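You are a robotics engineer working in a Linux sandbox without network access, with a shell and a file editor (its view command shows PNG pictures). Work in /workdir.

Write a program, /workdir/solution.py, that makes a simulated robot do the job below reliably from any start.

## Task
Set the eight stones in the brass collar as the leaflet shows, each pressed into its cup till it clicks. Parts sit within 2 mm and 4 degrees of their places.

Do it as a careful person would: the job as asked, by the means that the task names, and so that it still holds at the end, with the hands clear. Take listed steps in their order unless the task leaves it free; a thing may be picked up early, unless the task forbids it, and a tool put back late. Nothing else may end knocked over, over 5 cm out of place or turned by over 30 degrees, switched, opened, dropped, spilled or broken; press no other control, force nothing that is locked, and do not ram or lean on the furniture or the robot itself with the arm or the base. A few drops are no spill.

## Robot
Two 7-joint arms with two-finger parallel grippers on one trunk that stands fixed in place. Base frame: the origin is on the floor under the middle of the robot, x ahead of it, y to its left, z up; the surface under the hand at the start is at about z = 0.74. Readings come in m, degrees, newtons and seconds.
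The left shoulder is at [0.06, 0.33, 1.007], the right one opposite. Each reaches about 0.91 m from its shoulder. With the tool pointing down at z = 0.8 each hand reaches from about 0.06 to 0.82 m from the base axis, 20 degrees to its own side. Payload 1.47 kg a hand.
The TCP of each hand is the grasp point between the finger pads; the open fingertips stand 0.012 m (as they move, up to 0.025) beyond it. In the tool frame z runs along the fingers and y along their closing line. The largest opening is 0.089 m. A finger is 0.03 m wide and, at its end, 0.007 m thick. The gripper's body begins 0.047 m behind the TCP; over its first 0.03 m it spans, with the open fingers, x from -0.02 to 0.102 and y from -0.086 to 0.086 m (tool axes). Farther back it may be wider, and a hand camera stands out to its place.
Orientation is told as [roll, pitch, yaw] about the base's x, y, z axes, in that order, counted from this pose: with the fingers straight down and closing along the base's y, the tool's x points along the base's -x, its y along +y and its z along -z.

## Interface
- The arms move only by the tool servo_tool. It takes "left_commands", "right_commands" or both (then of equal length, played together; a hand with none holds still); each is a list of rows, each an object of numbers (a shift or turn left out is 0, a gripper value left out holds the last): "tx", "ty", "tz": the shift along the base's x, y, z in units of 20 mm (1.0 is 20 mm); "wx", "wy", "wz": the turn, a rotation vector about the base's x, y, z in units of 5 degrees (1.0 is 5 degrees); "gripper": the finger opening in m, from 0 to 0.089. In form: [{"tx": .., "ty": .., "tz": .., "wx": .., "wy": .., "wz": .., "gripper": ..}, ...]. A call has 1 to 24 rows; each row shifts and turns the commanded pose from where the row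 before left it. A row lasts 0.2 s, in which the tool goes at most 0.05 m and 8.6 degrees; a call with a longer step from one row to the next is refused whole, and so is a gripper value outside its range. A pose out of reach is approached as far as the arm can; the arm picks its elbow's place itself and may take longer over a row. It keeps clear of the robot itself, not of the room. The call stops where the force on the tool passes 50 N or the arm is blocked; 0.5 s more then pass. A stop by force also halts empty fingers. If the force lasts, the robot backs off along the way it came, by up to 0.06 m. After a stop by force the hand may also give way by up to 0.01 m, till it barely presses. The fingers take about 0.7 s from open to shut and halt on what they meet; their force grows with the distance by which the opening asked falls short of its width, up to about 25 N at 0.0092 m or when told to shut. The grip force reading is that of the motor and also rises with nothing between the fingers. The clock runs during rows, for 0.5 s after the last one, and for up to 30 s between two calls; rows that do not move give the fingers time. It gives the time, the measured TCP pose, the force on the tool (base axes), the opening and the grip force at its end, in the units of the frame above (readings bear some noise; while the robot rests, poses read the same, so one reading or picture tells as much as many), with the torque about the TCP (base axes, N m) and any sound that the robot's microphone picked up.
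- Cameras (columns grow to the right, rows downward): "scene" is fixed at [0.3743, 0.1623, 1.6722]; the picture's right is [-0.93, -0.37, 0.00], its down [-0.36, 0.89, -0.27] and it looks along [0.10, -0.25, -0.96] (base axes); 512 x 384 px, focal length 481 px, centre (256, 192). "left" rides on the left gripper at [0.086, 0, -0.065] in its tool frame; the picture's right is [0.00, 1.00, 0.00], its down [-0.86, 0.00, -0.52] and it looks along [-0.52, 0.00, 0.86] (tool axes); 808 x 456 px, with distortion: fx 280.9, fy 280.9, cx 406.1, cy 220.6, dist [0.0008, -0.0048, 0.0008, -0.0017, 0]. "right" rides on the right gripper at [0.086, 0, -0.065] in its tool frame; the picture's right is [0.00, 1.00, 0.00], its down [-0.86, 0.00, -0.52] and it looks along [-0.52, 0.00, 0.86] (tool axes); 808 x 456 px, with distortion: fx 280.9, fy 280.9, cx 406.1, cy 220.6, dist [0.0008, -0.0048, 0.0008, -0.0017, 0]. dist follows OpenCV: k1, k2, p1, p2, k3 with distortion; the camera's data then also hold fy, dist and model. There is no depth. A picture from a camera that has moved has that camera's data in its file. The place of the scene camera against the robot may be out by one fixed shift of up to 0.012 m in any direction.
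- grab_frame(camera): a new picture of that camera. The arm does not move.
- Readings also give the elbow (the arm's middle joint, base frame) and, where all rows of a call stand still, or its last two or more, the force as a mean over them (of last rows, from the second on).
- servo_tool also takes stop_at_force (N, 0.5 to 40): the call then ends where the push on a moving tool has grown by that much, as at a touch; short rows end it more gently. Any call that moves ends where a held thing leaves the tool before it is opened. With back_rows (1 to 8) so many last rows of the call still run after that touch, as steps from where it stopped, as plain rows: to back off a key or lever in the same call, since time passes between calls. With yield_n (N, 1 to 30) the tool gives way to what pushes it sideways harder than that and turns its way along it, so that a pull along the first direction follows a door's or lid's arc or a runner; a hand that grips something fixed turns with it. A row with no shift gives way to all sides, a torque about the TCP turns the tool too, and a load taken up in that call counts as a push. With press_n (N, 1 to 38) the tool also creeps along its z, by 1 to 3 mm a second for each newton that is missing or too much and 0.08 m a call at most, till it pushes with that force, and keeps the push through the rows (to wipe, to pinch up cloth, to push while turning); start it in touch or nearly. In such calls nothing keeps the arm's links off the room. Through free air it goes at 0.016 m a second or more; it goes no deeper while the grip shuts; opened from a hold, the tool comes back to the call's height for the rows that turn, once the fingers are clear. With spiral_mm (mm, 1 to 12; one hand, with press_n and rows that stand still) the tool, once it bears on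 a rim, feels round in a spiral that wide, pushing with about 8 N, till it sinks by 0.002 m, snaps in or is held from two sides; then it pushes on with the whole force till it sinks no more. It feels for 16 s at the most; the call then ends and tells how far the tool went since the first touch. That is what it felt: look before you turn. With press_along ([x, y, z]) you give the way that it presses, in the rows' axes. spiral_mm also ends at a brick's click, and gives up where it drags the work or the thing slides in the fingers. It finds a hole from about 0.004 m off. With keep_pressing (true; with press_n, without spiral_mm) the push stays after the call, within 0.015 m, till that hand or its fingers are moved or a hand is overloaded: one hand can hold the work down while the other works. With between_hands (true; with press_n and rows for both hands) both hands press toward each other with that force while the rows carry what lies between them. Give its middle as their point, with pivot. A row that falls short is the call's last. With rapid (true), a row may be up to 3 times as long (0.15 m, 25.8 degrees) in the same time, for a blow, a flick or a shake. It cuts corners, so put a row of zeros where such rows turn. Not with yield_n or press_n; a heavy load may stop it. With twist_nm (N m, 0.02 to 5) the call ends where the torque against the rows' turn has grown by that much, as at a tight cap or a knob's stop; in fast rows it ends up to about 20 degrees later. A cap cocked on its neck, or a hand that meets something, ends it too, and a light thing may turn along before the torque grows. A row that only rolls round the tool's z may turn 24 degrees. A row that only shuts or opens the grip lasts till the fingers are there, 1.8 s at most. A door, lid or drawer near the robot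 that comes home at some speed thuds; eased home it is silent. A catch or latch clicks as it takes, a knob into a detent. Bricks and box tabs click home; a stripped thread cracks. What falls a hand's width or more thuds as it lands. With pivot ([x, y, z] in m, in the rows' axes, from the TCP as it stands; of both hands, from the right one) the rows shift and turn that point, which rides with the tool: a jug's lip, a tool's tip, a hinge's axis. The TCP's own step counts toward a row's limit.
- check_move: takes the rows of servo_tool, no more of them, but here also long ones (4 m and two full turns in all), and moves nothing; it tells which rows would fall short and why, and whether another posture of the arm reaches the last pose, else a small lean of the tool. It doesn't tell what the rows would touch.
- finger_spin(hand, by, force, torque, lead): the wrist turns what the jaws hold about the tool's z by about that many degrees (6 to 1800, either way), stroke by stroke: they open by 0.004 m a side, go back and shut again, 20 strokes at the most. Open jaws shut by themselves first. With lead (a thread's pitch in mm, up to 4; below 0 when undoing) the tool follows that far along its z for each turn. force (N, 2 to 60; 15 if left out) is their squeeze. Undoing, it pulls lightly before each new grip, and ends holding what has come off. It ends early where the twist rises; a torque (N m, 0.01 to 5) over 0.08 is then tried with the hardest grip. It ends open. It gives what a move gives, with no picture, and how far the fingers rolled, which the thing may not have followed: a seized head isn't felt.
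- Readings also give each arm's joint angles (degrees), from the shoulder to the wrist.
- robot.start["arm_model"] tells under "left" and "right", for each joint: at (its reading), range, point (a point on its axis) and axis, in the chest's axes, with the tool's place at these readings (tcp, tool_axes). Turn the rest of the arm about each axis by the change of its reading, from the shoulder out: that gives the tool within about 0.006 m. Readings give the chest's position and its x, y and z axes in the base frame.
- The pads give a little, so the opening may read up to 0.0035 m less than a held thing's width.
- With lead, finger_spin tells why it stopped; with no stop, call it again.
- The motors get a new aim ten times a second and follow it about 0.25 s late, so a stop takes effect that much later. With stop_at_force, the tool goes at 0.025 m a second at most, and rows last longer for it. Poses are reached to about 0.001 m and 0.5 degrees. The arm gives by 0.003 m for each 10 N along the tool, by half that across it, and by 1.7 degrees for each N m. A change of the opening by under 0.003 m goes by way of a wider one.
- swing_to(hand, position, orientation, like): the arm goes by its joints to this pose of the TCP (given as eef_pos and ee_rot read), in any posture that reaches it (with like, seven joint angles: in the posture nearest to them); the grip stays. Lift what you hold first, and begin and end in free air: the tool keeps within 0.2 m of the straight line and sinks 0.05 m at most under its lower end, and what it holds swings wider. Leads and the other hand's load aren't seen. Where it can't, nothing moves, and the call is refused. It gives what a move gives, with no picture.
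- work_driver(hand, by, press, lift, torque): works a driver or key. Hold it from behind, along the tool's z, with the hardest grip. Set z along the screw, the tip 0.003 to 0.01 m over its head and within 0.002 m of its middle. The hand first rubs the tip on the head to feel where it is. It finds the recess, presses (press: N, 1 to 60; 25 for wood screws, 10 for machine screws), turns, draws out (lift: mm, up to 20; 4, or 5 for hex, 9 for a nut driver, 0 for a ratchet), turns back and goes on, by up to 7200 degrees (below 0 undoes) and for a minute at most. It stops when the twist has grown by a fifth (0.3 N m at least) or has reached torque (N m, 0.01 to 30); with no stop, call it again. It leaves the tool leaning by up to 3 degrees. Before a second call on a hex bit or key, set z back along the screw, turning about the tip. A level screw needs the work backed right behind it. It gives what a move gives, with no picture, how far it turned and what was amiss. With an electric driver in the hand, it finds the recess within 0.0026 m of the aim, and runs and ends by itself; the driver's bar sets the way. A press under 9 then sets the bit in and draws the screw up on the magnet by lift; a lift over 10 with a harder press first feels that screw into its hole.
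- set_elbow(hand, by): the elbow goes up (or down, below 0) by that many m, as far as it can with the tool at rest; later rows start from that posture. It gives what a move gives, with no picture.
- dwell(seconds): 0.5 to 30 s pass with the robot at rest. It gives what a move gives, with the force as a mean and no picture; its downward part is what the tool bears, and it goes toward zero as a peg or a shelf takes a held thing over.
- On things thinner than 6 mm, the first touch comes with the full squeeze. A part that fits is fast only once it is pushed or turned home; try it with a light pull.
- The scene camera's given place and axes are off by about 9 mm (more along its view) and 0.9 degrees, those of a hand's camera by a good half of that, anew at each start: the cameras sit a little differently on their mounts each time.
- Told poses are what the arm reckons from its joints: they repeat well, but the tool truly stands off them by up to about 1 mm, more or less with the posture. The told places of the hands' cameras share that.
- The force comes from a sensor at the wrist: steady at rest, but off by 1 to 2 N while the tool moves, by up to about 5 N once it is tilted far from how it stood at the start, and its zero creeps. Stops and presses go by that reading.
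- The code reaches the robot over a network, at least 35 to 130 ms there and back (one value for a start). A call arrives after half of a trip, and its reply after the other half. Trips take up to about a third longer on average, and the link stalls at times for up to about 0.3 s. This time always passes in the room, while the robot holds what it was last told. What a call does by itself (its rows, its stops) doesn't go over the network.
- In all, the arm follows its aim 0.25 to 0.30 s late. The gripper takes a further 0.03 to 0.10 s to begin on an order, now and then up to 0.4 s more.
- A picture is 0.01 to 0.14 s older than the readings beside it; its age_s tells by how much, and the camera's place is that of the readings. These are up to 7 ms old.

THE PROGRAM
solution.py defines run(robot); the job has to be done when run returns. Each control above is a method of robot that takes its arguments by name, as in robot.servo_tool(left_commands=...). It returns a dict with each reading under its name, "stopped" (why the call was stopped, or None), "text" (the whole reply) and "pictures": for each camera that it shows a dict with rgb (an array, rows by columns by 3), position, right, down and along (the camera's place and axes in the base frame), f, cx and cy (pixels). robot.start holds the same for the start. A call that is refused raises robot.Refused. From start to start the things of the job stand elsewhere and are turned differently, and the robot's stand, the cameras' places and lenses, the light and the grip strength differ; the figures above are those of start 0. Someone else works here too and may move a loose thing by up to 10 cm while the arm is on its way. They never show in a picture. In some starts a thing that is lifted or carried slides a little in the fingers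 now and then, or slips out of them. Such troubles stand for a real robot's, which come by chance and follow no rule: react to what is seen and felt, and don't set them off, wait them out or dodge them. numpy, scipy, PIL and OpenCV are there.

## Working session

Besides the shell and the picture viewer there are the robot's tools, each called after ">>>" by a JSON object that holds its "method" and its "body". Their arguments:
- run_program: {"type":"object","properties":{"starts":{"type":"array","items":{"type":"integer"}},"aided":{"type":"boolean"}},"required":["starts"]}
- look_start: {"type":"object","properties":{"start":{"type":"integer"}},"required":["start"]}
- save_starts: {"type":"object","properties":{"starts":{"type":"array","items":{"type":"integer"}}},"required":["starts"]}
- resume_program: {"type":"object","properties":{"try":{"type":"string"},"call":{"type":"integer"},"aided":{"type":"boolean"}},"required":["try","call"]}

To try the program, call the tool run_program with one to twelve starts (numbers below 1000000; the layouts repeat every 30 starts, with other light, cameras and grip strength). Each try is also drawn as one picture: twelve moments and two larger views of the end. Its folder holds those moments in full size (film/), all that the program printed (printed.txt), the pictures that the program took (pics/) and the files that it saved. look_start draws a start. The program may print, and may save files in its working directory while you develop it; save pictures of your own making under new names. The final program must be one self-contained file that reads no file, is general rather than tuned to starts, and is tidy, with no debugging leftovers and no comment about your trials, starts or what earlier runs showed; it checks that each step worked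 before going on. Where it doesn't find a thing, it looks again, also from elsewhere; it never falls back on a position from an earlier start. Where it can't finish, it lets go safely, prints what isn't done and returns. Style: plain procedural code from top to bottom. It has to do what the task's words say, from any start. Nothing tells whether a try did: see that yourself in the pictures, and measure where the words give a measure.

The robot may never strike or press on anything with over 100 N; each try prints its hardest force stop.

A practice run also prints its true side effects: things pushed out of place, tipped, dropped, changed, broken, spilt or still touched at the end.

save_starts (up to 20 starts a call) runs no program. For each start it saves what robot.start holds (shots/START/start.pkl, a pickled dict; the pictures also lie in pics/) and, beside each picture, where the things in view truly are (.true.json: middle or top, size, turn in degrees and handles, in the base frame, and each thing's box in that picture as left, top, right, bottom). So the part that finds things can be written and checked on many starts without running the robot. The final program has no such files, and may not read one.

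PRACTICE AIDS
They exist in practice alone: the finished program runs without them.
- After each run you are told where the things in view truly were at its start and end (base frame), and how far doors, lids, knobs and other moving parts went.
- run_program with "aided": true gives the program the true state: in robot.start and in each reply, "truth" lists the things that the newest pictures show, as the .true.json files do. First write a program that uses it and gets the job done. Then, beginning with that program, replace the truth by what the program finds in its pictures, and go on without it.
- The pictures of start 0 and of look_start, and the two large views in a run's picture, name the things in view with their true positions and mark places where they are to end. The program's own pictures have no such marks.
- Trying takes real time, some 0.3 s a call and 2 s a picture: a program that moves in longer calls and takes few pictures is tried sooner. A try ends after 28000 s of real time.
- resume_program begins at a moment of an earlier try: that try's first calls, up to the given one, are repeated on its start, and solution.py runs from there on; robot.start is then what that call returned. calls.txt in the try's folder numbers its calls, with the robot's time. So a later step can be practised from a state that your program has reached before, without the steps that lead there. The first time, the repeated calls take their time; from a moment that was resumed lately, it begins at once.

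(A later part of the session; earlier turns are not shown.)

View /workdir/dev/a.png

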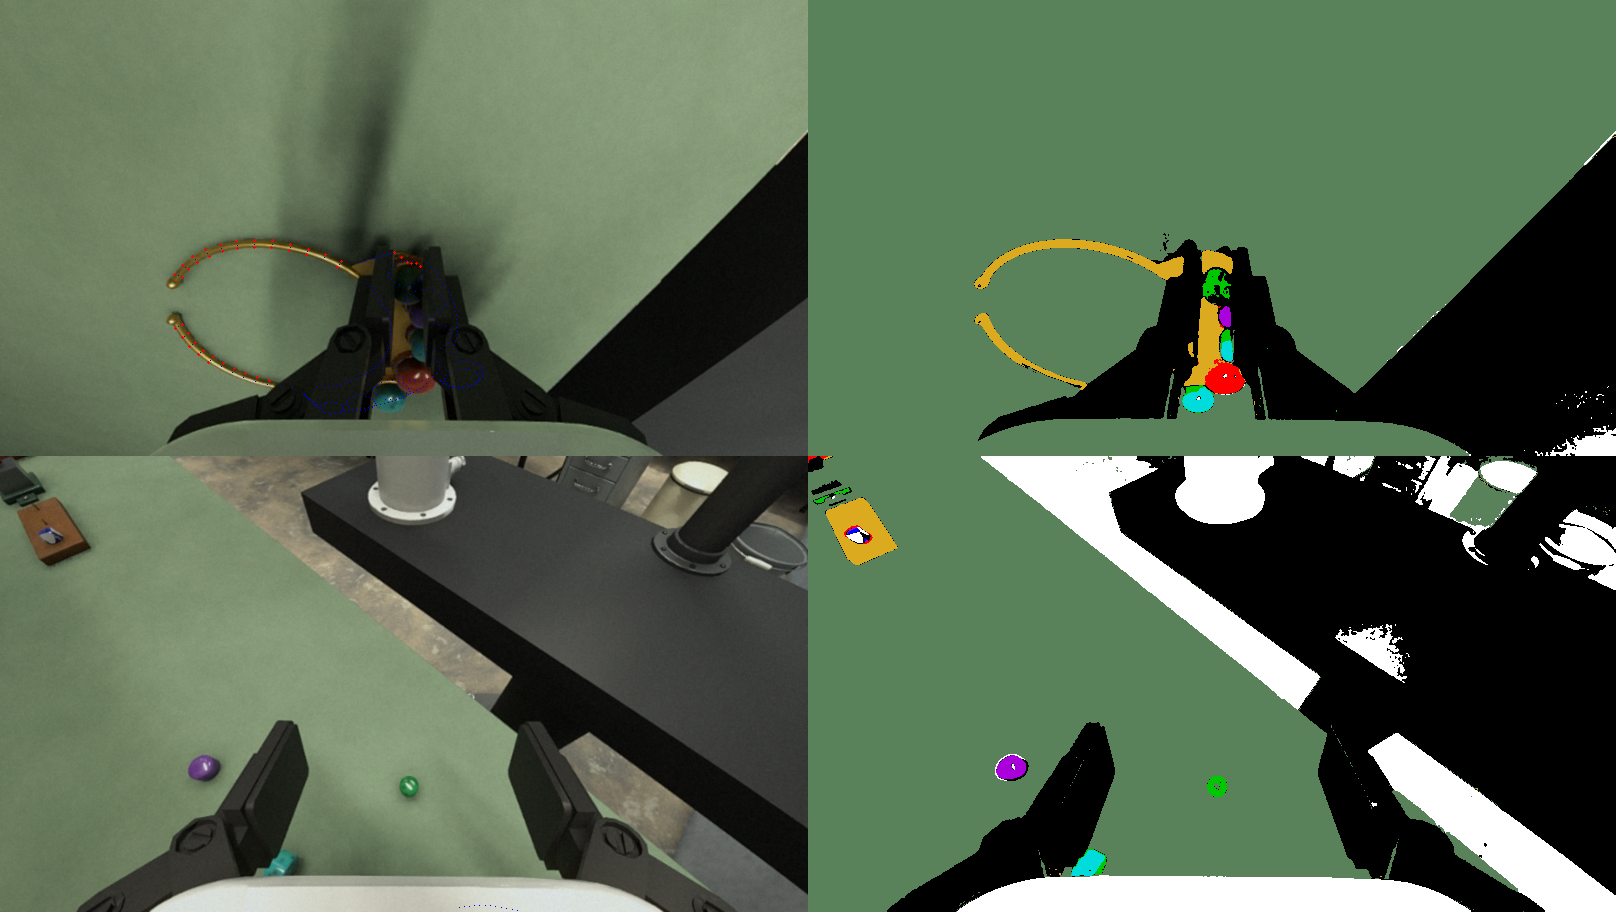

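```bash
cd /workdir/dev && wc -l p*.py && cat p1.py
```

```text
  155 p1.py
  323 p2.py
  316 p3.py
  410 p4.py
 1204 total
"""Set the eight stones in the brass collar, in the leaflet's order, each pressed in till it clicks.

Lengths are in metres and angles in degrees, in the base frame, unless a comment says otherwise.
"""
import itertools

import cv2
import numpy as np
from scipy.ndimage import gaussian_filter1d
from scipy.optimize import least_squares
from scipy.spatial.transform import Rotation

UP = np.array([0.0, 0.0, 1.0])
TABLE_Z = 0.74

# Pixel classes and their hues. A tint is (log red/green, log blue/green), counted from the table's.
OTHER, TABLE, PAPER, BRASS, RED, TEAL, PURPLE, GREEN, BLUE, UNSEEN = range(10)
HUES = {BRASS: (-100, -47), RED: (-47, 15), PURPLE: (30, 79), BLUE: (79, 140), TEAL: (160, 195), GREEN: (195, 228)}
WHITE_TINT = (0.14, 0.21)

# The kit. The collar's frame lies in the middle of its neck ring, with x toward the pendant.
NAME = {RED: "red", TEAL: "teal", PURPLE: "purple", GREEN: "green", BLUE: "blue"}
RADIUS = {RED: 0.013, TEAL: 0.011, PURPLE: 0.009, GREEN: 0.007, BLUE: 0.010}
STONE_WALL = 0.010
DOME_RISE = 0.42
CUPS = [(RED, 0.086, 0.0), (TEAL, 0.086, 21.56), (TEAL, 0.086, -21.56), (PURPLE, 0.086, 40.54),
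        (PURPLE, 0.086, -40.54), (GREEN, 0.086, 56.56), (GREEN, 0.086, -56.56), (BLUE, 0.1181, 0.0)]
PLATE_TOP = 0.002
RIM_TOP = 0.0056
NECK_RADIUS = 0.063
WIRE_RADIUS = 0.0018
PENDANT_RADIUS = 0.0152

# The leaflet on its stand. Its frame lies in the middle of its lower edge, with x to its back.
LEAFLET_HALF_WIDTH = 0.21
LEAFLET_HEIGHT = 0.265
LEAFLET_SLOPE = 0.53

# The robot. A hand's pose is (x, y, z, yaw, tilt): the tool is tilted about its closing line, then turned.
SIDE = {"left": 1.0, "right": -1.0}
SHOULDER = np.array([0.06, 0.33, 1.007])
ROBOT_HALF_WIDTH = 0.39
WRIST_BACK = 0.247
WRIST_OFFSET = 0.076
WRIST_REACH = (0.17, 0.636)
REST_POSE = np.array([0.5, 0.28, 1.15, 30.0, 0.0])
FINGER_END = 0.0255
FINGER_HALF_WIDTH = 0.015
FINGER_THICKNESS = 0.0075
WIDE_OPEN = 0.088
# Balls (x, y, z, radius in the tool's frame) that cover the fingers, knuckles, camera and wrist.
HAND_BALLS = np.array([[0.0, 0.02, 0.012, 0.02], [0.0, -0.02, 0.012, 0.02], [0.0, 0.045, -0.04, 0.03],
                       [0.0, -0.045, -0.04, 0.03], [0.09, 0.0, -0.07, 0.028], [0.0, 0.0, -0.11, 0.07],
                       [0.0, 0.0, -0.19, 0.06], [0.0, 0.0, -0.26, 0.07]])

# Grips: the tool's tilt, the stone's place across the fingers, the fingers' height over its foot, a price.
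SETTING_GRIPS = [(0.0, 0.0, 0.005, 0.0), (0.0, 0.007, 0.005, 0.5), (0.0, -0.007, 0.005, 0.5),
                 (8.0, 0.007, 0.0046, 1.2), (-8.0, -0.007, 0.0046, 1.2),
                 (15.0, 0.008, 0.0043, 3.0), (-15.0, -0.008, 0.0043, 3.0)]
FETCHING_GRIPS = [(0.0, 0.0, 0.0025, 0.0), (0.0, 0.009, 0.0025, 0.5), (0.0, -0.009, 0.0025, 0.5),
                  (0.0, 0.0, 0.0047, 1.0), (0.0, 0.011, 0.0047, 1.5), (0.0, -0.011, 0.0047, 1.5),
                  (0.0, 0.0, 0.0067, 2.0), (0.0, 0.011, 0.0067, 2.5), (0.0, -0.011, 0.0067, 2.5),
                  (12.0, 0.005, 0.002, 0.5), (-12.0, -0.005, 0.002, 0.5),
                  (15.0, 0.011, 0.0063, 4.0), (-15.0, -0.011, 0.0063, 4.0),
                  (22.0, 0.006, 0.002, 1.0), (-22.0, -0.006, 0.002, 1.0),
                  (30.0, 0.007, 0.002, 2.0), (-35.0, -0.008, 0.002, 3.0)]
# A fallen stone is taken with a corner of the fingers and put down with the tool tilted far over.
# That turns it from its dome on to its side, and from its side on to its foot.
DOME_DOWN_GRIP = (18.0, -0.007, 0.0015, 0.0)
ON_SIDE_GRIP = (0.0, -0.01, -0.0045, 0.0)  # its height counts from the stone's axis
TIPPED_GRIP = (-62.0, -0.012, 0.001, 0.0)
CRAMPED = 50.0
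HOVER_HEIGHT = 0.04
CARRY_HEIGHT = 0.028
PICK_GAP = 0.016
RELEASE_GAP = 0.005


# ---------------------------------------------------------------- geometry

def heading(angle):
    """Level unit vectors at these angles from the x axis."""
    angle = np.radians(angle)
    return np.stack([np.cos(angle), np.sin(angle), np.zeros_like(angle)], axis=-1)


def unit(vectors):
    return vectors / np.linalg.norm(vectors, axis=-1, keepdims=True)


def level_distance(a, b):
    return np.linalg.norm(np.asarray(a)[..., :2] - np.asarray(b)[..., :2], axis=-1)


def turned(points, angle):
    return np.asarray(points) @ np.array([heading(angle), heading(angle + 90.0), UP])


def to_base(place, points):
    """Points of a thing that lies on the table at place = (x, y, angle)."""
    return turned(points, place[2]) + [place[0], place[1], TABLE_Z]


def to_local(place, points):
    return turned(np.asarray(points) - [place[0], place[1], TABLE_Z], -place[2])


def cup_floor(cup):
    """The middle of a cup's floor in the collar's frame."""
    _, distance, angle = CUPS[cup]
    return distance * heading(angle) + PLATE_TOP * UP


def plate_edge(angles):
    """The outer edge of the collar's plate."""
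    square = np.radians(angles)[:, None] ** 2
    return (0.10364 - 0.00892 * square + 0.0026 * square ** 2) * heading(angles)


def plate_end(side):
    """One of the two short edges of the plate, from its outer edge to the neck ring."""
    return np.linspace([0.038, 0.0794, 0.0], [0.024, 0.0664, 0.0], 14) * [1.0, side, 1.0]


def collar_curves():
    """Points on the collar's outline and rims: place, tangent, thickness and cup (-1 on the outline)."""
    top = PLATE_TOP * UP
    curves = [(NECK_RADIUS * heading(np.linspace(60, -60, 44)) + top, 0.0, -1),
              (plate_edge(np.linspace(-55, -11, 24)) + top, 0.0, -1),
              (plate_edge(np.linspace(11, 55, 24)) + top, 0.0, -1),
              (plate_end(1) + top, 0.0, -1),
              (plate_end(-1)[::-1] + top, 0.0, -1),
              (cup_floor(7) + PENDANT_RADIUS * heading(np.linspace(-130, 130, 30)), 0.0, -1)]
    for first, last in ((76, 160), (160, 76), (200, 284), (284, 200)):
        curves.append(((NECK_RADIUS + 0.0006) * heading(np.linspace(first, last, 12)) + top, WIRE_RADIUS, -1))
    for cup, (kind, _, _) in enumerate(CUPS):
        rim = (RADIUS[kind] + 0.0014) * heading(np.arange(0.0, 360.0, 18.0))
        curves.append((cup_floor(cup) + rim + 0.0031 * UP, 0.0, cup))
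    return (np.vstack([points for points, _, _ in curves]),
            np.vstack([unit(np.gradient(points, axis=0, edge_order=2)) for points, _, _ in curves]),
            np.concatenate([np.full(len(points), thickness) for points, thickness, _ in curves]),
            np.concatenate([np.full(len(points), cup) for points, _, cup in curves]))


def stone_hull(kind, axis=UP):
    """Points on a stone whose dome faces along axis, counted from its foot: the spot that it stands over."""
    radius = RADIUS[kind] - 0.0002
    dome = np.radians(np.arange(0.0, 91.0, 10.0))
    profile = [(radius - 0.0006, 0.0), (radius, 0.0006),
               *zip(radius * np.cos(dome), STONE_WALL + DOME_RISE * RADIUS[kind] * np.sin(dome))]
    hull = np.vstack([r * heading(np.arange(0.0, 360.0, 7.5)) + (z - STONE_WALL / 2) * UP for r, z in profile])
    hull = Rotation.from_euler("yz", [np.arccos(np.clip(axis[2], -1, 1)), np.arctan2(axis[1], axis[0])]).apply(hull)
    return hull - hull[:, 2].min() * UP
```

```bash
cd /workdir/dev && cat p2.py
```

```text
# ---------------------------------------------------------------- pictures

def project(view, points):
    """Pixels of base-frame points; those behind the camera fall outside the picture."""
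    local = (np.asarray(points) - view["origin"]) @ view["axes"].T
    depth = np.maximum(local[..., 2], 1e-6)
    x, y = np.clip(local[..., 0] / depth, -2, 2), np.clip(local[..., 1] / depth, -1.5, 1.5)
    k1, k2, p1, p2, k3 = view["dist"]
    square = x * x + y * y
    gain = 1 + square * (k1 + square * (k2 + square * k3))
    bent = np.stack([x * gain + 2 * p1 * x * y + p2 * (square + 2 * x * x),
                     y * gain + 2 * p2 * x * y + p1 * (square + 2 * y * y)], axis=-1)
    return bent * view["focal"] + view["centre"]


def on_plane(view, pixel, z):
    """Where the ray through a pixel comes down to height z."""
    bent = ((np.asarray(pixel, float) - view["centre"]) / view["focal"]).reshape(1, 1, 2)
    ray = np.append(cv2.undistortPoints(bent, np.eye(3), view["dist"]), 1.0) @ view["axes"]
    return view["origin"] + ray * (z - view["origin"][2]) / min(ray[2], -1e-3)


def sample(image, pixels, method=cv2.INTER_LINEAR, border=0):
    pixels = np.asarray(pixels, np.float32)
    grid = pixels.reshape(-1, pixels.shape[-2], 2)
    values = cv2.remap(image, grid, None, method, borderValue=border)
    return values.reshape(pixels.shape[:-1] + image.shape[2:])


def labels_at(view, pixels):
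    return sample(view["labels"], pixels, cv2.INTER_NEAREST, UNSEEN)


def remounted(view, mount, lift=0.0):
    """The view with its camera shifted and turned (radians) in its own axes, and raised by lift."""
    return {**view, "origin": view["origin"] + mount[:3] @ view["axes"] + lift * UP,
            "axes": Rotation.from_rotvec(mount[3:]).as_matrix().T @ view["axes"]}


def table_grid(low, high, step, z=TABLE_Z):
    x, y = np.meshgrid(np.arange(low[0], high[0], step), np.arange(low[1], high[1], step))
    return np.stack([x, y, np.full_like(x, z)], axis=-1)


def table_colour(view, rgb):
    """The commonest greenish colour where the picture shows the table's plane in front of the robot."""
    colours = sample(rgb, project(view, table_grid((0.3, -0.45), (0.85, 0.45), 0.005))).reshape(-1, 3)
    colours = colours[colours[:, 1] > 0.3 * np.percentile(rgb[..., 1], 80)] + 1.0
    if len(colours) < 50:
        return np.median(rgb, axis=(0, 1)) + 1.0
    tints = np.log(colours[:, ::2] / colours[:, 1:2])
    trials = tints[::max(1, len(tints) // 200)]
    near = np.linalg.norm(tints - trials[:, None], axis=2) < 0.05
    greenish = np.where(2 * trials[:, 0] + trials[:, 1] < -0.15, 1.0, 0.2)
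    return np.median(colours[near[np.argmax(near.sum(axis=1) * greenish)]], axis=0)


def read_picture(picture):
    """A view: the camera's model, a class for each pixel and the colour planes that edges are found in."""
    left, _, right = np.linalg.svd([picture["right"], picture["down"], picture["along"]])
    view = {"origin": np.array(picture["position"], float), "axes": left @ right,
            "focal": np.array([picture["f"], picture.get("fy", picture["f"])]),
            "centre": np.array([picture["cx"], picture["cy"]]),
            "dist": np.array(picture.get("dist", np.zeros(5)), float)}
    rgb = cv2.GaussianBlur(np.asarray(picture["rgb"], np.float32), (0, 0), 0.7)
    balanced = (rgb / table_colour(view, rgb) + 0.05).astype(np.float32)
    light = balanced[..., 1]
    reddish, bluish = np.log(balanced[..., 0] / light), np.log(balanced[..., 2] / light)
    from_table = np.hypot(reddish, bluish)
    from_white = np.hypot(reddish - WHITE_TINT[0], bluish - WHITE_TINT[1])
    hue = (np.degrees(np.arctan2(bluish - WHITE_TINT[1], reddish - WHITE_TINT[0])) + 120) % 360 - 120
    labels = np.full(light.shape, OTHER, np.uint8)
    labels[(from_table < np.minimum(0.2, from_white)) & (light > 0.33)] = TABLE
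    labels[(from_white < np.minimum(0.22, from_table)) & (light > 0.6)] = PAPER
    for kind, (low, high) in HUES.items():
        labels[(hue >= low) & (hue < high) & (from_table > 0.24) & (from_white > 0.26)] = kind
    labels[(rgb[..., 0] > 235) & (rgb[..., 0] > 0.97 * rgb[..., 1]) & (labels <= PAPER)] = BRASS
    view.update(labels=labels, tones=np.sqrt(balanced), gold=reddish - bluish,
                chroma=np.ascontiguousarray(balanced[..., ::2] - light[..., None]))
    return view


def scan_lines(pixels, normals, reach):
    """Lines of quarter-pixel steps across an expected edge, running 4 pixels past the reach."""
    return pixels[:, None] + normals[:, None] * np.arange(-reach - 4.0, reach + 4.1, 0.25)[:, None]


def steepness(image, lines):
    return np.linalg.norm(gaussian_filter1d(sample(image, lines), 2.5, axis=1, order=1), axis=2)


def highest_peaks(lines, score, allowed=True):
    """The pixel and the height of the highest peak of the score on each line."""
    peaks = (score * (allowed & (score >= np.roll(score, 1, axis=1)) & (score >= np.roll(score, -1, axis=1))))[:, 16:-16]
    return lines[np.arange(len(lines)), 16 + peaks.argmax(axis=1)], peaks.max(axis=1)


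# ---------------------------------------------------------------- finding the collar

def collar_template(angle, step, half):
    """The collar from above: 1 on the brass and below 0 in a band round it."""
    def cells(points):
        return np.round((turned(points, angle)[:, :2] / step + half) * 16).astype(np.int32)

    mask = np.zeros((2 * half + 1, 2 * half + 1), np.uint8)
    plate = np.vstack([plate_edge(np.linspace(-58, 58, 30)), plate_end(1),
                       NECK_RADIUS * heading(np.linspace(68, -68, 30)), plate_end(-1)[::-1]])
    cv2.fillPoly(mask, [cells(plate)], 1, shift=4)
    cv2.fillPoly(mask, [cells(cup_floor(7) + PENDANT_RADIUS * heading(np.arange(0.0, 360.0, 20.0)))], 1, shift=4)
    for side in (1, -1):
        cv2.polylines(mask, [cells(NECK_RADIUS * heading(side * np.linspace(68, 166, 20)))], False, 1, shift=4)
    return (1.6 * mask - 0.6 * cv2.dilate(mask, np.ones((11, 11), np.uint8))).astype(np.float32)


def spot_collar(view):
    """The place where the collar's shape best matches the brass in a view, or None."""
    step, half, low = 0.002, 74, np.array([0.05, -0.62])
    labels = labels_at(view, project(view, table_grid(low, (1.05, 0.62), step, TABLE_Z + PLATE_TOP)))
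    evidence = (labels == BRASS).astype(np.float32) - (labels == TABLE)
    best, place = 0.0, None
    for angle in np.arange(0.0, 360.0, 4.0):
        template = collar_template(angle, step, half)
        _, score, _, corner = cv2.minMaxLoc(cv2.matchTemplate(evidence, template, cv2.TM_CCORR))
        if score > max(best, 0.25 * np.abs(template).sum()):
            best, place = score, np.array([*(low + (np.array(corner) + half) * step), angle])
    return place


def trace_collar(view, place, reach, filled):
    """Match the collar's curves in a view: their points in the collar's frame, pixels and normals."""
    points, tangents, thickness, cups = collar_curves()
    rays = unit(to_local(place, view["origin"]) - points)
    at_rim_height = points + rays * (RIM_TOP - PLATE_TOP) / rays[:, 2:]
    shown = ~np.isin(cups, filled) & ((cups < 0) | (reach <= 3))
    for cup, (kind, _, _) in enumerate(CUPS):
        shown &= (cups >= 0) | (level_distance(at_rim_height, cup_floor(cup)) > RADIUS[kind] + 0.0028)
    points = points + thickness[:, None] * unit(np.cross(tangents, rays))
    pixels = project(view, to_base(place, points))
    along = project(view, to_base(place, points + 1e-4 * tangents)) - pixels
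    normals = unit(along[:, ::-1] * [-1, 1] + 1e-12)
    lines = scan_lines(pixels, normals, reach)
    inside, outside = (labels_at(view, lines + step * normals[:, None]) for step in (-2.0, 2.5))
    paleness = 12 * gaussian_filter1d(sample(view["gold"], lines), 4, axis=1, order=2, truncate=6, mode="nearest")
    on_rim = cups[:, None] >= 0
    allowed = (inside == BRASS) & np.where(on_rim, np.isin(outside, [BRASS, RED]), outside == TABLE)
    pixels, heights = highest_peaks(lines, np.where(on_rim, paleness, steepness(view["chroma"], lines)), allowed)
    found = shown & (heights > 0.004)
    return points[found], pixels[found], normals[found]


def collar_misses(view, place, match):
    points, pixels, normals = match
    return ((project(view, to_base(place, points)) - pixels) * normals).sum(axis=1)


def fit_collar(views, place, filled, mount_doubt, reaches=(12, 6, 3, 2)):
    """Fit the collar's place, an error of the camera's mount and a small shift of each view.

    Gives None unless enough of the collar's edges are seen where the fit puts them.
    """
    doubt = np.concatenate([[0.05, 0.05, 30.0], mount_doubt, np.full(3 * len(views), 0.0002)])
    guess = np.concatenate([place, np.zeros(len(doubt) - 3)])

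    def posed(values):
        return [remounted(view, values[3:9] + np.append(shift, np.zeros(3)))
                for view, shift in zip(views, values[9:].reshape(-1, 3))]

    def misses(scaled, matches):
        values = guess + scaled * doubt
        return np.concatenate([collar_misses(view, values[:3], match) for view, match in zip(posed(values), matches)])

    def residuals(scaled, matches, width):
        miss = misses(scaled, matches)
        return np.append(miss / (1 + (miss / width) ** 2) ** 0.35, 0.7 * scaled)

    scaled = np.zeros(len(doubt))
    for reach in reaches:
        values = guess + scaled * doubt
        matches = [trace_collar(view, values[:3], reach, filled) for view in posed(values)]
        if sum(len(points) for points, _, _ in matches) < 50:
            return None
        scaled = least_squares(residuals, scaled, args=(matches, reach / 4), x_scale="jac", max_nfev=15).x
    values = guess + scaled * doubt
    miss = np.abs(misses(scaled, matches))
    if np.median(miss) > 0.5 or any(collar_doubt(view, values[:3]) > 0.1 for view in posed(values)):
        return None
    return {"place": values[:3], "mount": values[3:9], "views": posed(values), "edges": int((miss < 1).sum()),
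            "miss": np.median(miss)}


def collar_doubt(view, place):
    """The share of the plate and pendant at which the view, away from the fingers, shows bare table instead."""
    angles = np.linspace(-62, 62, 32)
    points = np.vstack([0.070 * heading(angles), 0.080 * heading(angles), 0.090 * heading(0.9 * angles),
                        cup_floor(7) + 0.011 * heading(np.arange(0.0, 360.0, 15.0))])
    pixels = project(view, to_base(place, points + PLATE_TOP * UP))
    right, down = ((pixels - view["centre"]) / view["focal"]).T
    labels = labels_at(view, pixels)[(down < 0.05) | (np.abs(right) > 0.5 + 0.6 * down)]
    return np.sum(labels == TABLE) / max(40, np.sum(labels != UNSEEN))


# ---------------------------------------------------------------- finding the stones

def spot_stones(view, collar):
    """Patches of a stone's colour and size that lie on the table or the collar, as (kind, foot)."""
    stones = []
    for kind, radius in RADIUS.items():
        mask = cv2.morphologyEx((view["labels"] == kind).astype(np.uint8), cv2.MORPH_CLOSE, np.ones((3, 3), np.uint8))
        for contour in cv2.findContours(mask, cv2.RETR_EXTERNAL, cv2.CHAIN_APPROX_NONE)[0]:
            if cv2.contourArea(contour) < 12:
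                continue
            patch = cv2.drawContours(np.zeros_like(mask), [contour], -1, 1, cv2.FILLED)
            depth = cv2.distanceTransform(patch, cv2.DIST_L2, 5)
            middle = np.argwhere(depth > 0.6 * depth.max()).mean(axis=0)[::-1]
            foot = on_plane(view, middle, TABLE_Z + 0.0065) - 0.0065 * UP
            if not (0.2 < foot[0] < 0.95 and abs(foot[1]) < 0.55):
                continue
            outline = cv2.convexHull(project(view, foot + stone_hull(kind)).astype(np.float32))
            size = depth.max() / max(1.0, cv2.pointPolygonTest(outline, tuple(map(float, middle)), True))
            spokes = outline[:, 0] - middle
            spokes = np.linspace(spokes, np.roll(spokes, 1, axis=0), 3, endpoint=False)
            ring = labels_at(view, middle + 1.5 * spokes + 3 * unit(spokes))
            at_collar = collar is not None and level_distance(foot, collar) < 0.14
            ground = np.isin(ring, [TABLE, BRASS, *RADIUS] if at_collar else [TABLE]).mean()
            compact = at_collar or cv2.contourArea(contour) < 1.8 * cv2.contourArea(outline)
            if 0.6 < size < 1.45 and compact and ground > 0.5 and np.isin(ring, [PAPER, UNSEEN]).mean() < 0.15:
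                stones.append((kind, foot))
    return stones


def outline_merit(view, kind, pixels, normals):
    """How well outlines (one to a row) follow an edge, and have the stone's colour inside but not outside."""
    step = sample(view["tones"], pixels + 1.2 * normals) - sample(view["tones"], pixels - 1.2 * normals)
    inside, outside = ((labels_at(view, pixels + out * normals) == kind).mean(axis=-1) for out in (-4.0, 3.0))
    return np.sqrt(np.linalg.norm(step, axis=-1)).mean(axis=-1) + 0.3 * (inside - outside)


def fit_stone(views, kind, foot, axis=UP, reach=(8, 8), free=(1, 1, 0), sunk=0.0):
    """Shift a stone along the free axes till its outline fits, within reach (pixels across and down) of the guess.

    Its lowest part, up to sunk, is hidden. Gives also the mean miss in pixels, and the share that has its colour.
    """
    hull = np.maximum(stone_hull(kind, axis), [-1.0, -1.0, sunk])
    normals = heading(np.arange(0.0, 360.0, 9.0))[:, :2]

    def outlines(shift):
        clouds = [project(view, foot + shift * free + hull) for view in views]
        return np.array([cloud[np.argmax(cloud @ normals.T, axis=0)] for cloud in clouds])

    def misses(shift, edges):
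        return ((outlines(shift) - edges) * normals).sum(axis=2).ravel()

    def residuals(shift, edges):
        miss = misses(shift, edges)
        return np.append(miss / (1 + (miss / 0.7) ** 2) ** 0.3, 50 * shift)

    shift = np.zeros(3)
    for across, down in (reach, (0, 0)):
        offsets = np.mgrid[-across:across + 1, -down:down + 1].T.reshape(-1, 1, 2)
        edges = []
        for view, pixels in zip(views, outlines(shift)):
            best = offsets[outline_merit(view, kind, pixels + offsets, normals).argmax()]
            lines = scan_lines(pixels + best, normals, 2)
            edges.append(highest_peaks(lines, steepness(view["tones"], lines))[0])
        shift = least_squares(residuals, shift, args=(edges,), x_scale=0.002, max_nfev=15).x
    cover = np.mean([labels_at(view, np.linspace(pixels, pixels.mean(axis=0), 5)[1:4]) == kind
                     for view, pixels in zip(views, outlines(shift))])
    return {"kind": kind, "foot": foot + shift * free, "axis": axis, "cover": cover,
            "miss": np.abs(misses(shift, edges)).mean()}


def fit_lie(views, kind, foot, leeway, trust):
    """Fit a stone that stands on its foot, lies on its side or rests on its dome, up to leeway over the table.

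    trust is the head start, in pixels of miss, that standing on its foot has.
    """
    def fit(axis):
        stone = fit_stone(views, kind, foot, axis, (14, 14), (1, 1, len(views) > 1))
        height = np.clip(stone["foot"][2], TABLE_Z, TABLE_Z + leeway)
        stone["doubt"] = stone["miss"] + 200 * abs(stone["foot"][2] - height) - trust * (axis[2] == 1)
        stone["dz"] = stone["foot"][2] - TABLE_Z  # DEV
        stone["foot"][2] = height
        return stone

    stones = [fit(UP)]
    if stones[0]["doubt"] > 0.6:
        stones += [fit(axis) for axis in (-UP, *heading(np.arange(0.0, 360.0, 12.0)))]
    note('lie', [(s['axis'], s['miss'], s['dz'] * 1000, s['doubt']) for s in [stones[0], *sorted(stones[1:], key=lambda s: s['doubt'])[:1]]], stones[0]['cover'])  # DEV
    return min(stones, key=lambda stone: stone["doubt"])


# ---------------------------------------------------------------- finding the leaflet

def spot_leaflet(views):
    """The place at which the leaflet's sheet covers paper and has bare table round its lower part, or None."""
    across = np.linspace(-1.0, 1.0, 9) * (LEAFLET_HALF_WIDTH - 0.008)
    sheet = [(z * LEAFLET_SLOPE, y, z) for y in across for z in (0.007, 0.02, 0.06, 0.12)]
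    around = [(x, y, 0.0) for y in across for x in (-0.008, -0.025)]
    around += [(z * LEAFLET_SLOPE, side * (LEAFLET_HALF_WIDTH + out), z)
               for side in (1, -1) for out in (0.01, 0.03) for z in (0.004, 0.02, 0.06, 0.12)]
    points = np.array(sheet + around)
    weights = np.append(np.ones(len(sheet)), -np.ones(len(around))) / len(points)
    place, best = np.array([0.72, 0.03, 0.0]), 0.0
    for span, counts in (((0.24, 0.32, 28.0), (33, 23, 15)), ((0.018, 0.04, 4.0), (10, 13, 7))):
        xs, ys, angles = (middle + np.linspace(-half, half, count) for middle, half, count in zip(place, span, counts))
        shifts = np.array(list(itertools.product(xs, ys, [TABLE_Z])))
        for angle in angles:
            labels = np.array([labels_at(view, project(view, shifts[:, None] + turned(points, angle))) for view in views])
            paper, table = (labels == PAPER).sum(axis=0), (labels == TABLE).sum(axis=0)
            scores = (paper - table) / (paper + table + 0.2) @ weights
            if scores.max() > best:
                place, best = np.append(shifts[scores.argmax(), :2], angle), scores.max()
    note('leaflet', place, best)  # DEV
    return place if best > 0.35 else None


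def leaflet_distance(leaflet, points):
    """How far points lie outside the leaflet and its stand."""
    x, y, z = np.moveaxis(to_local(leaflet, points), -1, 0)
    return np.maximum.reduce([(z * LEAFLET_SLOPE - x) / np.hypot(1.0, LEAFLET_SLOPE),
                              np.abs(y) - LEAFLET_HALF_WIDTH, z - LEAFLET_HEIGHT])
```

```bash
cd /workdir/dev && cat p3.py
```

```text
# ---------------------------------------------------------------- where a hand can go

def tool_axes(pose):
    """The tool's axes, as columns, at one pose or at many."""
    pose = np.asarray(pose)
    ahead, left = heading(pose[..., 3]), heading(pose[..., 3] + 90.0)
    sin, cos = np.sin(np.radians(pose[..., 4:])), np.cos(np.radians(pose[..., 4:]))
    return np.stack([-cos * ahead - sin * UP, left, sin * ahead - cos * UP], axis=-1)


def shifted(pose, shift):
    return pose + np.append(shift, [0.0, 0.0])


def shoulder(hand):
    return SHOULDER * [1.0, SIDE[hand], 1.0]


def mirrored(hand, pose):
    """A pose of the left hand, or its mirror image for the right one."""
    return np.asarray(pose) * [1.0, SIDE[hand], 1.0, SIDE[hand], 1.0]


def other_hand(hand):
    return "right" if hand == "left" else "left"


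def bearing(hand, points):
    offset = np.asarray(points)[..., :2] - shoulder(hand)[:2]
    return np.degrees(np.arctan2(offset[..., 1], offset[..., 0]))


def hand_balls(poses):
    return poses[:, None, :3] + np.swapaxes(tool_axes(poses) @ HAND_BALLS[:, :3].T, 1, 2)


def leaflet_clearance(job, poses):
    return (leaflet_distance(job["leaflet"], hand_balls(poses)) - HAND_BALLS[:, 3]).min(axis=1)


def pose_prices(job, hand, poses):
    """How awkward each pose is; infinite if it is out of reach or too near the leaflet or the resting hand."""
    along = tool_axes(poses)[:, :, 2]
    wrist = poses[:, :3] - WRIST_BACK * along
    arm = wrist - shoulder(hand)
    axial = (arm * along).sum(axis=1)
    reach = np.hypot(axial, np.linalg.norm(arm - axial[:, None] * along, axis=1) - WRIST_OFFSET)
    twist = SIDE[hand] * (poses[:, 3] - bearing(hand, wrist))
    clearance = leaflet_clearance(job, poses)
    resting = mirrored(other_hand(hand), REST_POSE)
    apart = np.hypot(level_distance(wrist, resting), np.maximum(0, resting[2] - wrist[:, 2]))
    jutting = np.maximum(0, (np.abs(hand_balls(poses)[..., 1]) + HAND_BALLS[:, 3]).max(axis=1) - ROBOT_HALF_WIDTH)
    allowed = ((WRIST_REACH[0] < reach) & (reach < WRIST_REACH[1]) & (clearance > 0.012) & (apart > 0.21)
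               & np.where(np.abs(poses[:, 4]) < 40, (20 < twist) & (twist < 335), (45 < twist) & (twist < 100)))
    price = (60 * np.maximum(0, reach - 0.605) + 15 * np.maximum(0, 0.24 - reach) + 10 * np.maximum(0, 0.27 - apart)
             + 40 * np.maximum(0, 0.045 - clearance) + np.interp(twist, (20, 40, 70, 200, 335), (0.4, 0.1, 0, 0.3, 1.1)))
    return np.where(allowed, price + 12 * jutting, np.inf)


def grip_poses(foot, grip, yaws):
    """The poses, one for each yaw, at which the fingers hold a stone that has its foot here."""
    tilt, across, height, _ = grip
    poses = np.column_stack([np.zeros((len(yaws), 3)), yaws, np.full(len(yaws), tilt)])
    slant = np.sin(np.radians(tilt))
    edge = foot + (height + FINGER_HALF_WIDTH * abs(slant) - across * slant) * UP
    poses[:, :3] = edge - tool_axes(poses) @ [across, 0.0, FINGER_END]
    return poses


def finger_clearance(poses, inner, outer, discs):
    """The level gap between the discs (x, y, radius) and the fingers while they open from inner to outer."""
    if not len(discs):
        return np.full(len(poses), 1.0)
    offsets = discs[:, :2] - (poses[:, :3] + tool_axes(poses)[:, :, 2] * (FINGER_END - 0.003))[:, None, :2]
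    across = np.abs((offsets * heading(poses[:, 3:4])[..., :2]).sum(axis=2))
    closing = np.abs((offsets * heading(poses[:, 3:4] + 90.0)[..., :2]).sum(axis=2))
    beyond = np.maximum(inner / 2 - closing, closing - outer / 2 - FINGER_THICKNESS)
    return (np.hypot(np.maximum(across - FINGER_HALF_WIDTH, 0), np.maximum(beyond, 0)) - discs[:, 2]).min(axis=1)


def cup_place(job, cup):
    return to_base(job["collar"], cup_floor(cup))


def free_cups(job, kind):
    return [cup for cup in range(len(CUPS)) if CUPS[cup][0] == kind and cup not in job["filled"]]


def collar_discs(job):
    """Discs (x, y, radius) that cover the raised parts of the collar."""
    wire = to_base(job["collar"], NECK_RADIUS * heading(np.arange(0.0, 360.0, 8.0)))
    return np.array([(*cup_place(job, cup)[:2], RADIUS[kind] + 0.003) for cup, (kind, _, _) in enumerate(CUPS)]
                    + [(x, y, 0.003) for x, y, _ in wire])


def obstacles(job, but=None, height=0.0):
    """Discs that cover what stands higher over the table than this, but for one stone."""
    discs = [(*stone["foot"][:2], RADIUS[stone["kind"]] + 0.002) for stone in job["loose"] if stone is not but]
    discs += [(*cup_place(job, cup)[:2], RADIUS[CUPS[cup][0]]) for cup in job["filled"]]
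    if height < RIM_TOP + 0.0005:
        discs += list(collar_discs(job))
    return np.array(discs)


def on_collar(job, stone):
    discs = collar_discs(job)
    return (level_distance(stone["foot"], discs) - discs[:, 2]).min() < RADIUS[stone["kind"]] + 0.002


def grip_options(job, hand, grip, stone, foot, gap):
    """The poses at which a hand can hold the stone with its foot here and open by gap, and their prices."""
    poses = grip_poses(foot, grip, bearing(hand, foot) + SIDE[hand] * np.arange(12.0, 345.0, 3.0))
    width = 2 * RADIUS[stone["kind"]]
    clearance = finger_clearance(poses, width, width + gap, obstacles(job, stone, foot[2] + grip[2] - TABLE_Z))
    crowding = np.interp(clearance, (0.001, 0.0045, 0.015), (1.9, 0.1, 0.0), left=CRAMPED)
    return poses, pose_prices(job, hand, poses) + crowding


def plan_carry(job, stone, goal, grips, put_grip=None):
    """The cheapest way for one hand to bring a stone to a goal, with one of these grips."""
    best = {"price": np.inf}
    axis = stone.get("axis", UP)
    for hand, grip in itertools.product(SIDE, grips):
        picks, pick_prices = grip_options(job, hand, grip, stone, stone["foot"], PICK_GAP)
        puts, put_prices = grip_options(job, hand, put_grip or grip, stone, goal, RELEASE_GAP)
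        if axis[2] == 0:
            askew = np.degrees(np.arccos(np.clip(-heading(picks[:, 3]) @ axis, -1, 1)))
            pick_prices += 0.1 * np.abs((askew + 45) % 90 - 45) + 1.0 * (np.abs(askew - 90) < 45)
            pick_prices[(askew > 10) & (put_grip is not None)] = np.inf
        prices = pick_prices[:, None] + put_prices + 0.001 * np.abs(picks[:, 3:4] - puts[:, 3])
        prices += grip[3] + 0.3 * (hand != job["busy"])
        pick, put = np.unravel_index(np.argmin(prices), prices.shape)
        if prices[pick, put] < best["price"]:
            best = {"price": prices[pick, put], "hand": hand, "grip": grip, "stone": stone, "cup": None,
                    "pick": picks[pick], "put": puts[put]}
    return best


def free_spots(job, near, but=None):
    """Places on the bare table, well clear of all things, the nearest first."""
    spots = job["bare"]
    discs = obstacles(job, but)
    gaps = (level_distance(spots[:, None], discs) - discs[:, 2]).min(axis=1)
    spots = spots[(gaps > 0.045) & (leaflet_distance(job["leaflet"], spots) > 0.07)]
    return spots[np.argsort(level_distance(spots, near))]


def cheapest(plans):
    return min(plans, key=lambda plan: plan["price"], default={"price": np.inf})


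def plan_setting(job, stone):
    return cheapest({**plan_carry(job, stone, cup_place(job, cup), SETTING_GRIPS), "cup": cup}
                    for cup in free_cups(job, stone["kind"]))


def plan_stop_over(job, stone, grips, put_grip=None):
    """Bring a stone to a free place on the table from which it is easily set."""
    afterwards = {**job, "loose": [other for other in job["loose"] if other is not stone]}
    plans = []
    for spot in free_spots(job, (0.48, 0.0), stone)[:48:4]:
        plans.append(plan_carry(job, stone, spot, grips, put_grip))
        plans[-1]["price"] += 2.0 + level_distance(spot, stone["foot"])
        plans[-1]["price"] += plan_setting(afterwards, {"kind": stone["kind"], "foot": spot})["price"]
    return cheapest(plans)


def plan_stone(job, stone):
    """Set a stone, or tip it toward its foot if it has fallen over; where that is hard, fetch it out first."""
    radius, upright = RADIUS[stone["kind"]], stone.get("axis", UP)[2]
    if on_collar(job, stone):
        plan = {"price": np.inf}
    elif upright > 0:
        plan = plan_setting(job, stone)
    else:
        grip = DOME_DOWN_GRIP if upright < 0 else tuple(np.add(ON_SIDE_GRIP, [0.0, 0.0, radius, 0.0]))
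        plan = plan_stop_over(job, stone, [grip], TIPPED_GRIP)
    if plan["price"] < (2.5 if upright > 0 else CRAMPED):
        return plan
    grips = [grip for grip in FETCHING_GRIPS if upright != 0 or grip[2] < radius - 0.002]
    return cheapest([plan, plan_stop_over(job, stone, grips)])


def best_plan(job, kind):
    """The plan for the next stone of a kind, or None. One that lies on the collar comes first."""
    plans = [plan_stone(job, stone) for stone in job["loose"] if stone["kind"] == kind]
    plans = [plan for plan in plans if np.isfinite(plan["price"])]
    return min((plan for plan in plans if plan["price"] < CRAMPED or "axis" not in plan["stone"]), default=None,
               key=lambda plan: (not on_collar(job, plan["stone"]), "axis" not in plan["stone"], plan["price"]))


# ---------------------------------------------------------------- moving

def measured_pose(job, hand):
    reading = job["reading"]
    turn = Rotation.from_euler("xyz", reading[hand + "_ee_rot"], degrees=True).as_matrix()
    return np.array(reading[hand + "_eef_pos"]), turn @ tool_axes(np.zeros(5))


def hand_pose(job, hand):
    """The measured pose, with its yaw counted the way the wrist is wound."""
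    position, axes = measured_pose(job, hand)
    yaw = np.degrees(np.arctan2(-axes[0, 1], axes[1, 1]))
    wound = bearing(hand, position) + SIDE[hand] * (job["reading"][hand + "_joint angles"][6] + 180.0)
    yaw += 360.0 * np.round((wound - yaw) / 360.0)
    return np.array([*position, yaw, np.degrees(np.arctan2(-axes[2, 0], -axes[2, 2]))])


def servo(job, hand, rows, **options):
    job["reading"] = job["robot"].servo_tool(**{hand + "_commands": rows}, **options)
    job["sounds"] += str(job["reading"].get("heard", ""))
    return not job["reading"]["stopped"] and "out of reach" not in job["reading"]["text"]


def move(job, hand, pose, step=0.04, opening=None, **options):
    """Go straight to a pose. Tells whether the hand went all the way."""
    position, axes = job["aim"][hand]
    first = hand_pose(job, hand)
    count = int(max(np.linalg.norm(pose[:3] - position) / step, np.hypot(*(pose[3:] - first[3:])) / 7.0)) + 1
    rows = []
    for waypoint in np.linspace(np.append(position, first[3:]), pose, count + 1)[1:]:
        turn = Rotation.from_matrix(tool_axes(waypoint) @ axes.T).as_rotvec(degrees=True)
        parts = int(np.linalg.norm(turn) / 8.5) + 1
        values = np.append((waypoint[:3] - position) / 0.02, turn / 5.0) / parts
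        rows += [dict(zip(("tx", "ty", "tz", "wx", "wy", "wz"), values.tolist())) for _ in range(parts)]
        position, axes = waypoint[:3], tool_axes(waypoint)
    if opening is not None:
        rows[0]["gripper"], job["shut"][hand] = opening, opening == 0
    arrived = all(servo(job, hand, rows[i:i + 24], **options) for i in range(0, len(rows), 24))
    job["aim"][hand] = (position, axes) if arrived else measured_pose(job, hand)
    return arrived


def settle(job, hand, pose, tolerance=0.0004):
    """In free air, nudge the hand till its readings agree with the pose."""
    for _ in range(4):
        position, axes = measured_pose(job, hand)
        lean = np.degrees(Rotation.from_matrix(tool_axes(pose) @ axes.T).magnitude())
        if np.linalg.norm(position - pose[:3]) < tolerance and lean < 0.5:
            job["aim"][hand] = pose[:3], tool_axes(pose)
            return
        job["aim"][hand] = position, (axes if lean >= 0.5 else tool_axes(pose))
        if not move(job, hand, pose, 0.004, stop_at_force=8):
            return


def rise(job, hand, height=CARRY_HEIGHT + 0.005):
    """Go straight up till the fingertips are this high over the table."""
    pose = hand_pose(job, hand)
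    axes = tool_axes(pose)
    lowest = pose[2] + FINGER_END * axes[2, 2] - FINGER_HALF_WIDTH * abs(axes[2, 0])
    lack = TABLE_Z + height - lowest
    return lack < 0.004 or move(job, hand, shifted(pose, lack * UP), 0.012)


def lift_elbow(job, hand):
    """Bring the elbow back up if it has swung to the side, where it could meet the room."""
    position, axes = measured_pose(job, hand)
    aside = SIDE[hand] * heading(bearing(hand, position - WRIST_BACK * axes[:, 2]) + 90.0)
    if not -0.1 < (job["reading"][hand + "_elbow"] - shoulder(hand)) @ aside < 0.05:
        before = job["reading"][hand + "_elbow"]  # DEV
        job["reading"] = job["robot"].set_elbow(hand=hand, by=0.1)
        note('elbow', hand, (before - shoulder(hand)) @ aside, (job["reading"][hand + "_elbow"] - shoulder(hand)) @ aside, (measured_pose(job, hand)[0] - position) * 1000)  # DEV


def carries(job, hand):
    return job["shut"][hand] and job["reading"][hand + "_width"] > 0.004


def route_to(job, hand, pose):
    """Waypoints, a short way apart, that lead to a pose round the leaflet."""
    first = hand_pose(job, hand)
    routes = [[first, pose]]
    for back in (0.05, 0.1, 0.16, 0.24):
        ends = [np.append(max(min(end[0], 0.4), end[0] - back), end[1:]) for end in (first, pose)]
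        routes += [[first, ends[0], pose], [first, ends[1], pose], [first, *ends, pose]]
    gaps = [leaflet_clearance(job, np.linspace(route[:-1], route[1:], 25).reshape(-1, 5)).min() for route in routes]
    route = next(route for route, gap in zip(routes, gaps) if gap >= min(0.03, max(gaps) - 0.002))
    return [waypoint for here, there in zip(route, route[1:])
            for waypoint in np.linspace(here, there, int(level_distance(here, there) / 0.16) + 2)[1:]]


def travel(job, hand, pose, opening=None):
    """Go to a pose above the stones, after the other hand has made room. Tells whether the hand got there."""
    if job["busy"] not in (None, hand):
        rest(job, job["busy"])
    job["busy"] = hand
    if not rise(job, hand):
        return False
    for waypoint in route_to(job, hand, pose):
        lift_elbow(job, hand)
        if not move(job, hand, waypoint, 0.02 if carries(job, hand) else 0.04, opening):
            return False
    lift_elbow(job, hand)
    settle(job, hand, pose, 0.002)
    return True


def rest(job, hand):
    rise(job, hand, 0.07)
    travel(job, hand, mirrored(hand, REST_POSE), WIDE_OPEN)
    job["busy"] = None


def set_fingers(job, hand, opening):
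    job["shut"][hand] = opening == 0
    servo(job, hand, [{"gripper": opening}])


def release(job, hand):
    """Stop pushing, open the fingers a little and draw them up."""
    move(job, hand, hand_pose(job, hand), 0.004)
    set_fingers(job, hand, job["reading"][hand + "_width"] + RELEASE_GAP + 0.0005)
    rise(job, hand, HOVER_HEIGHT + 0.005)
```

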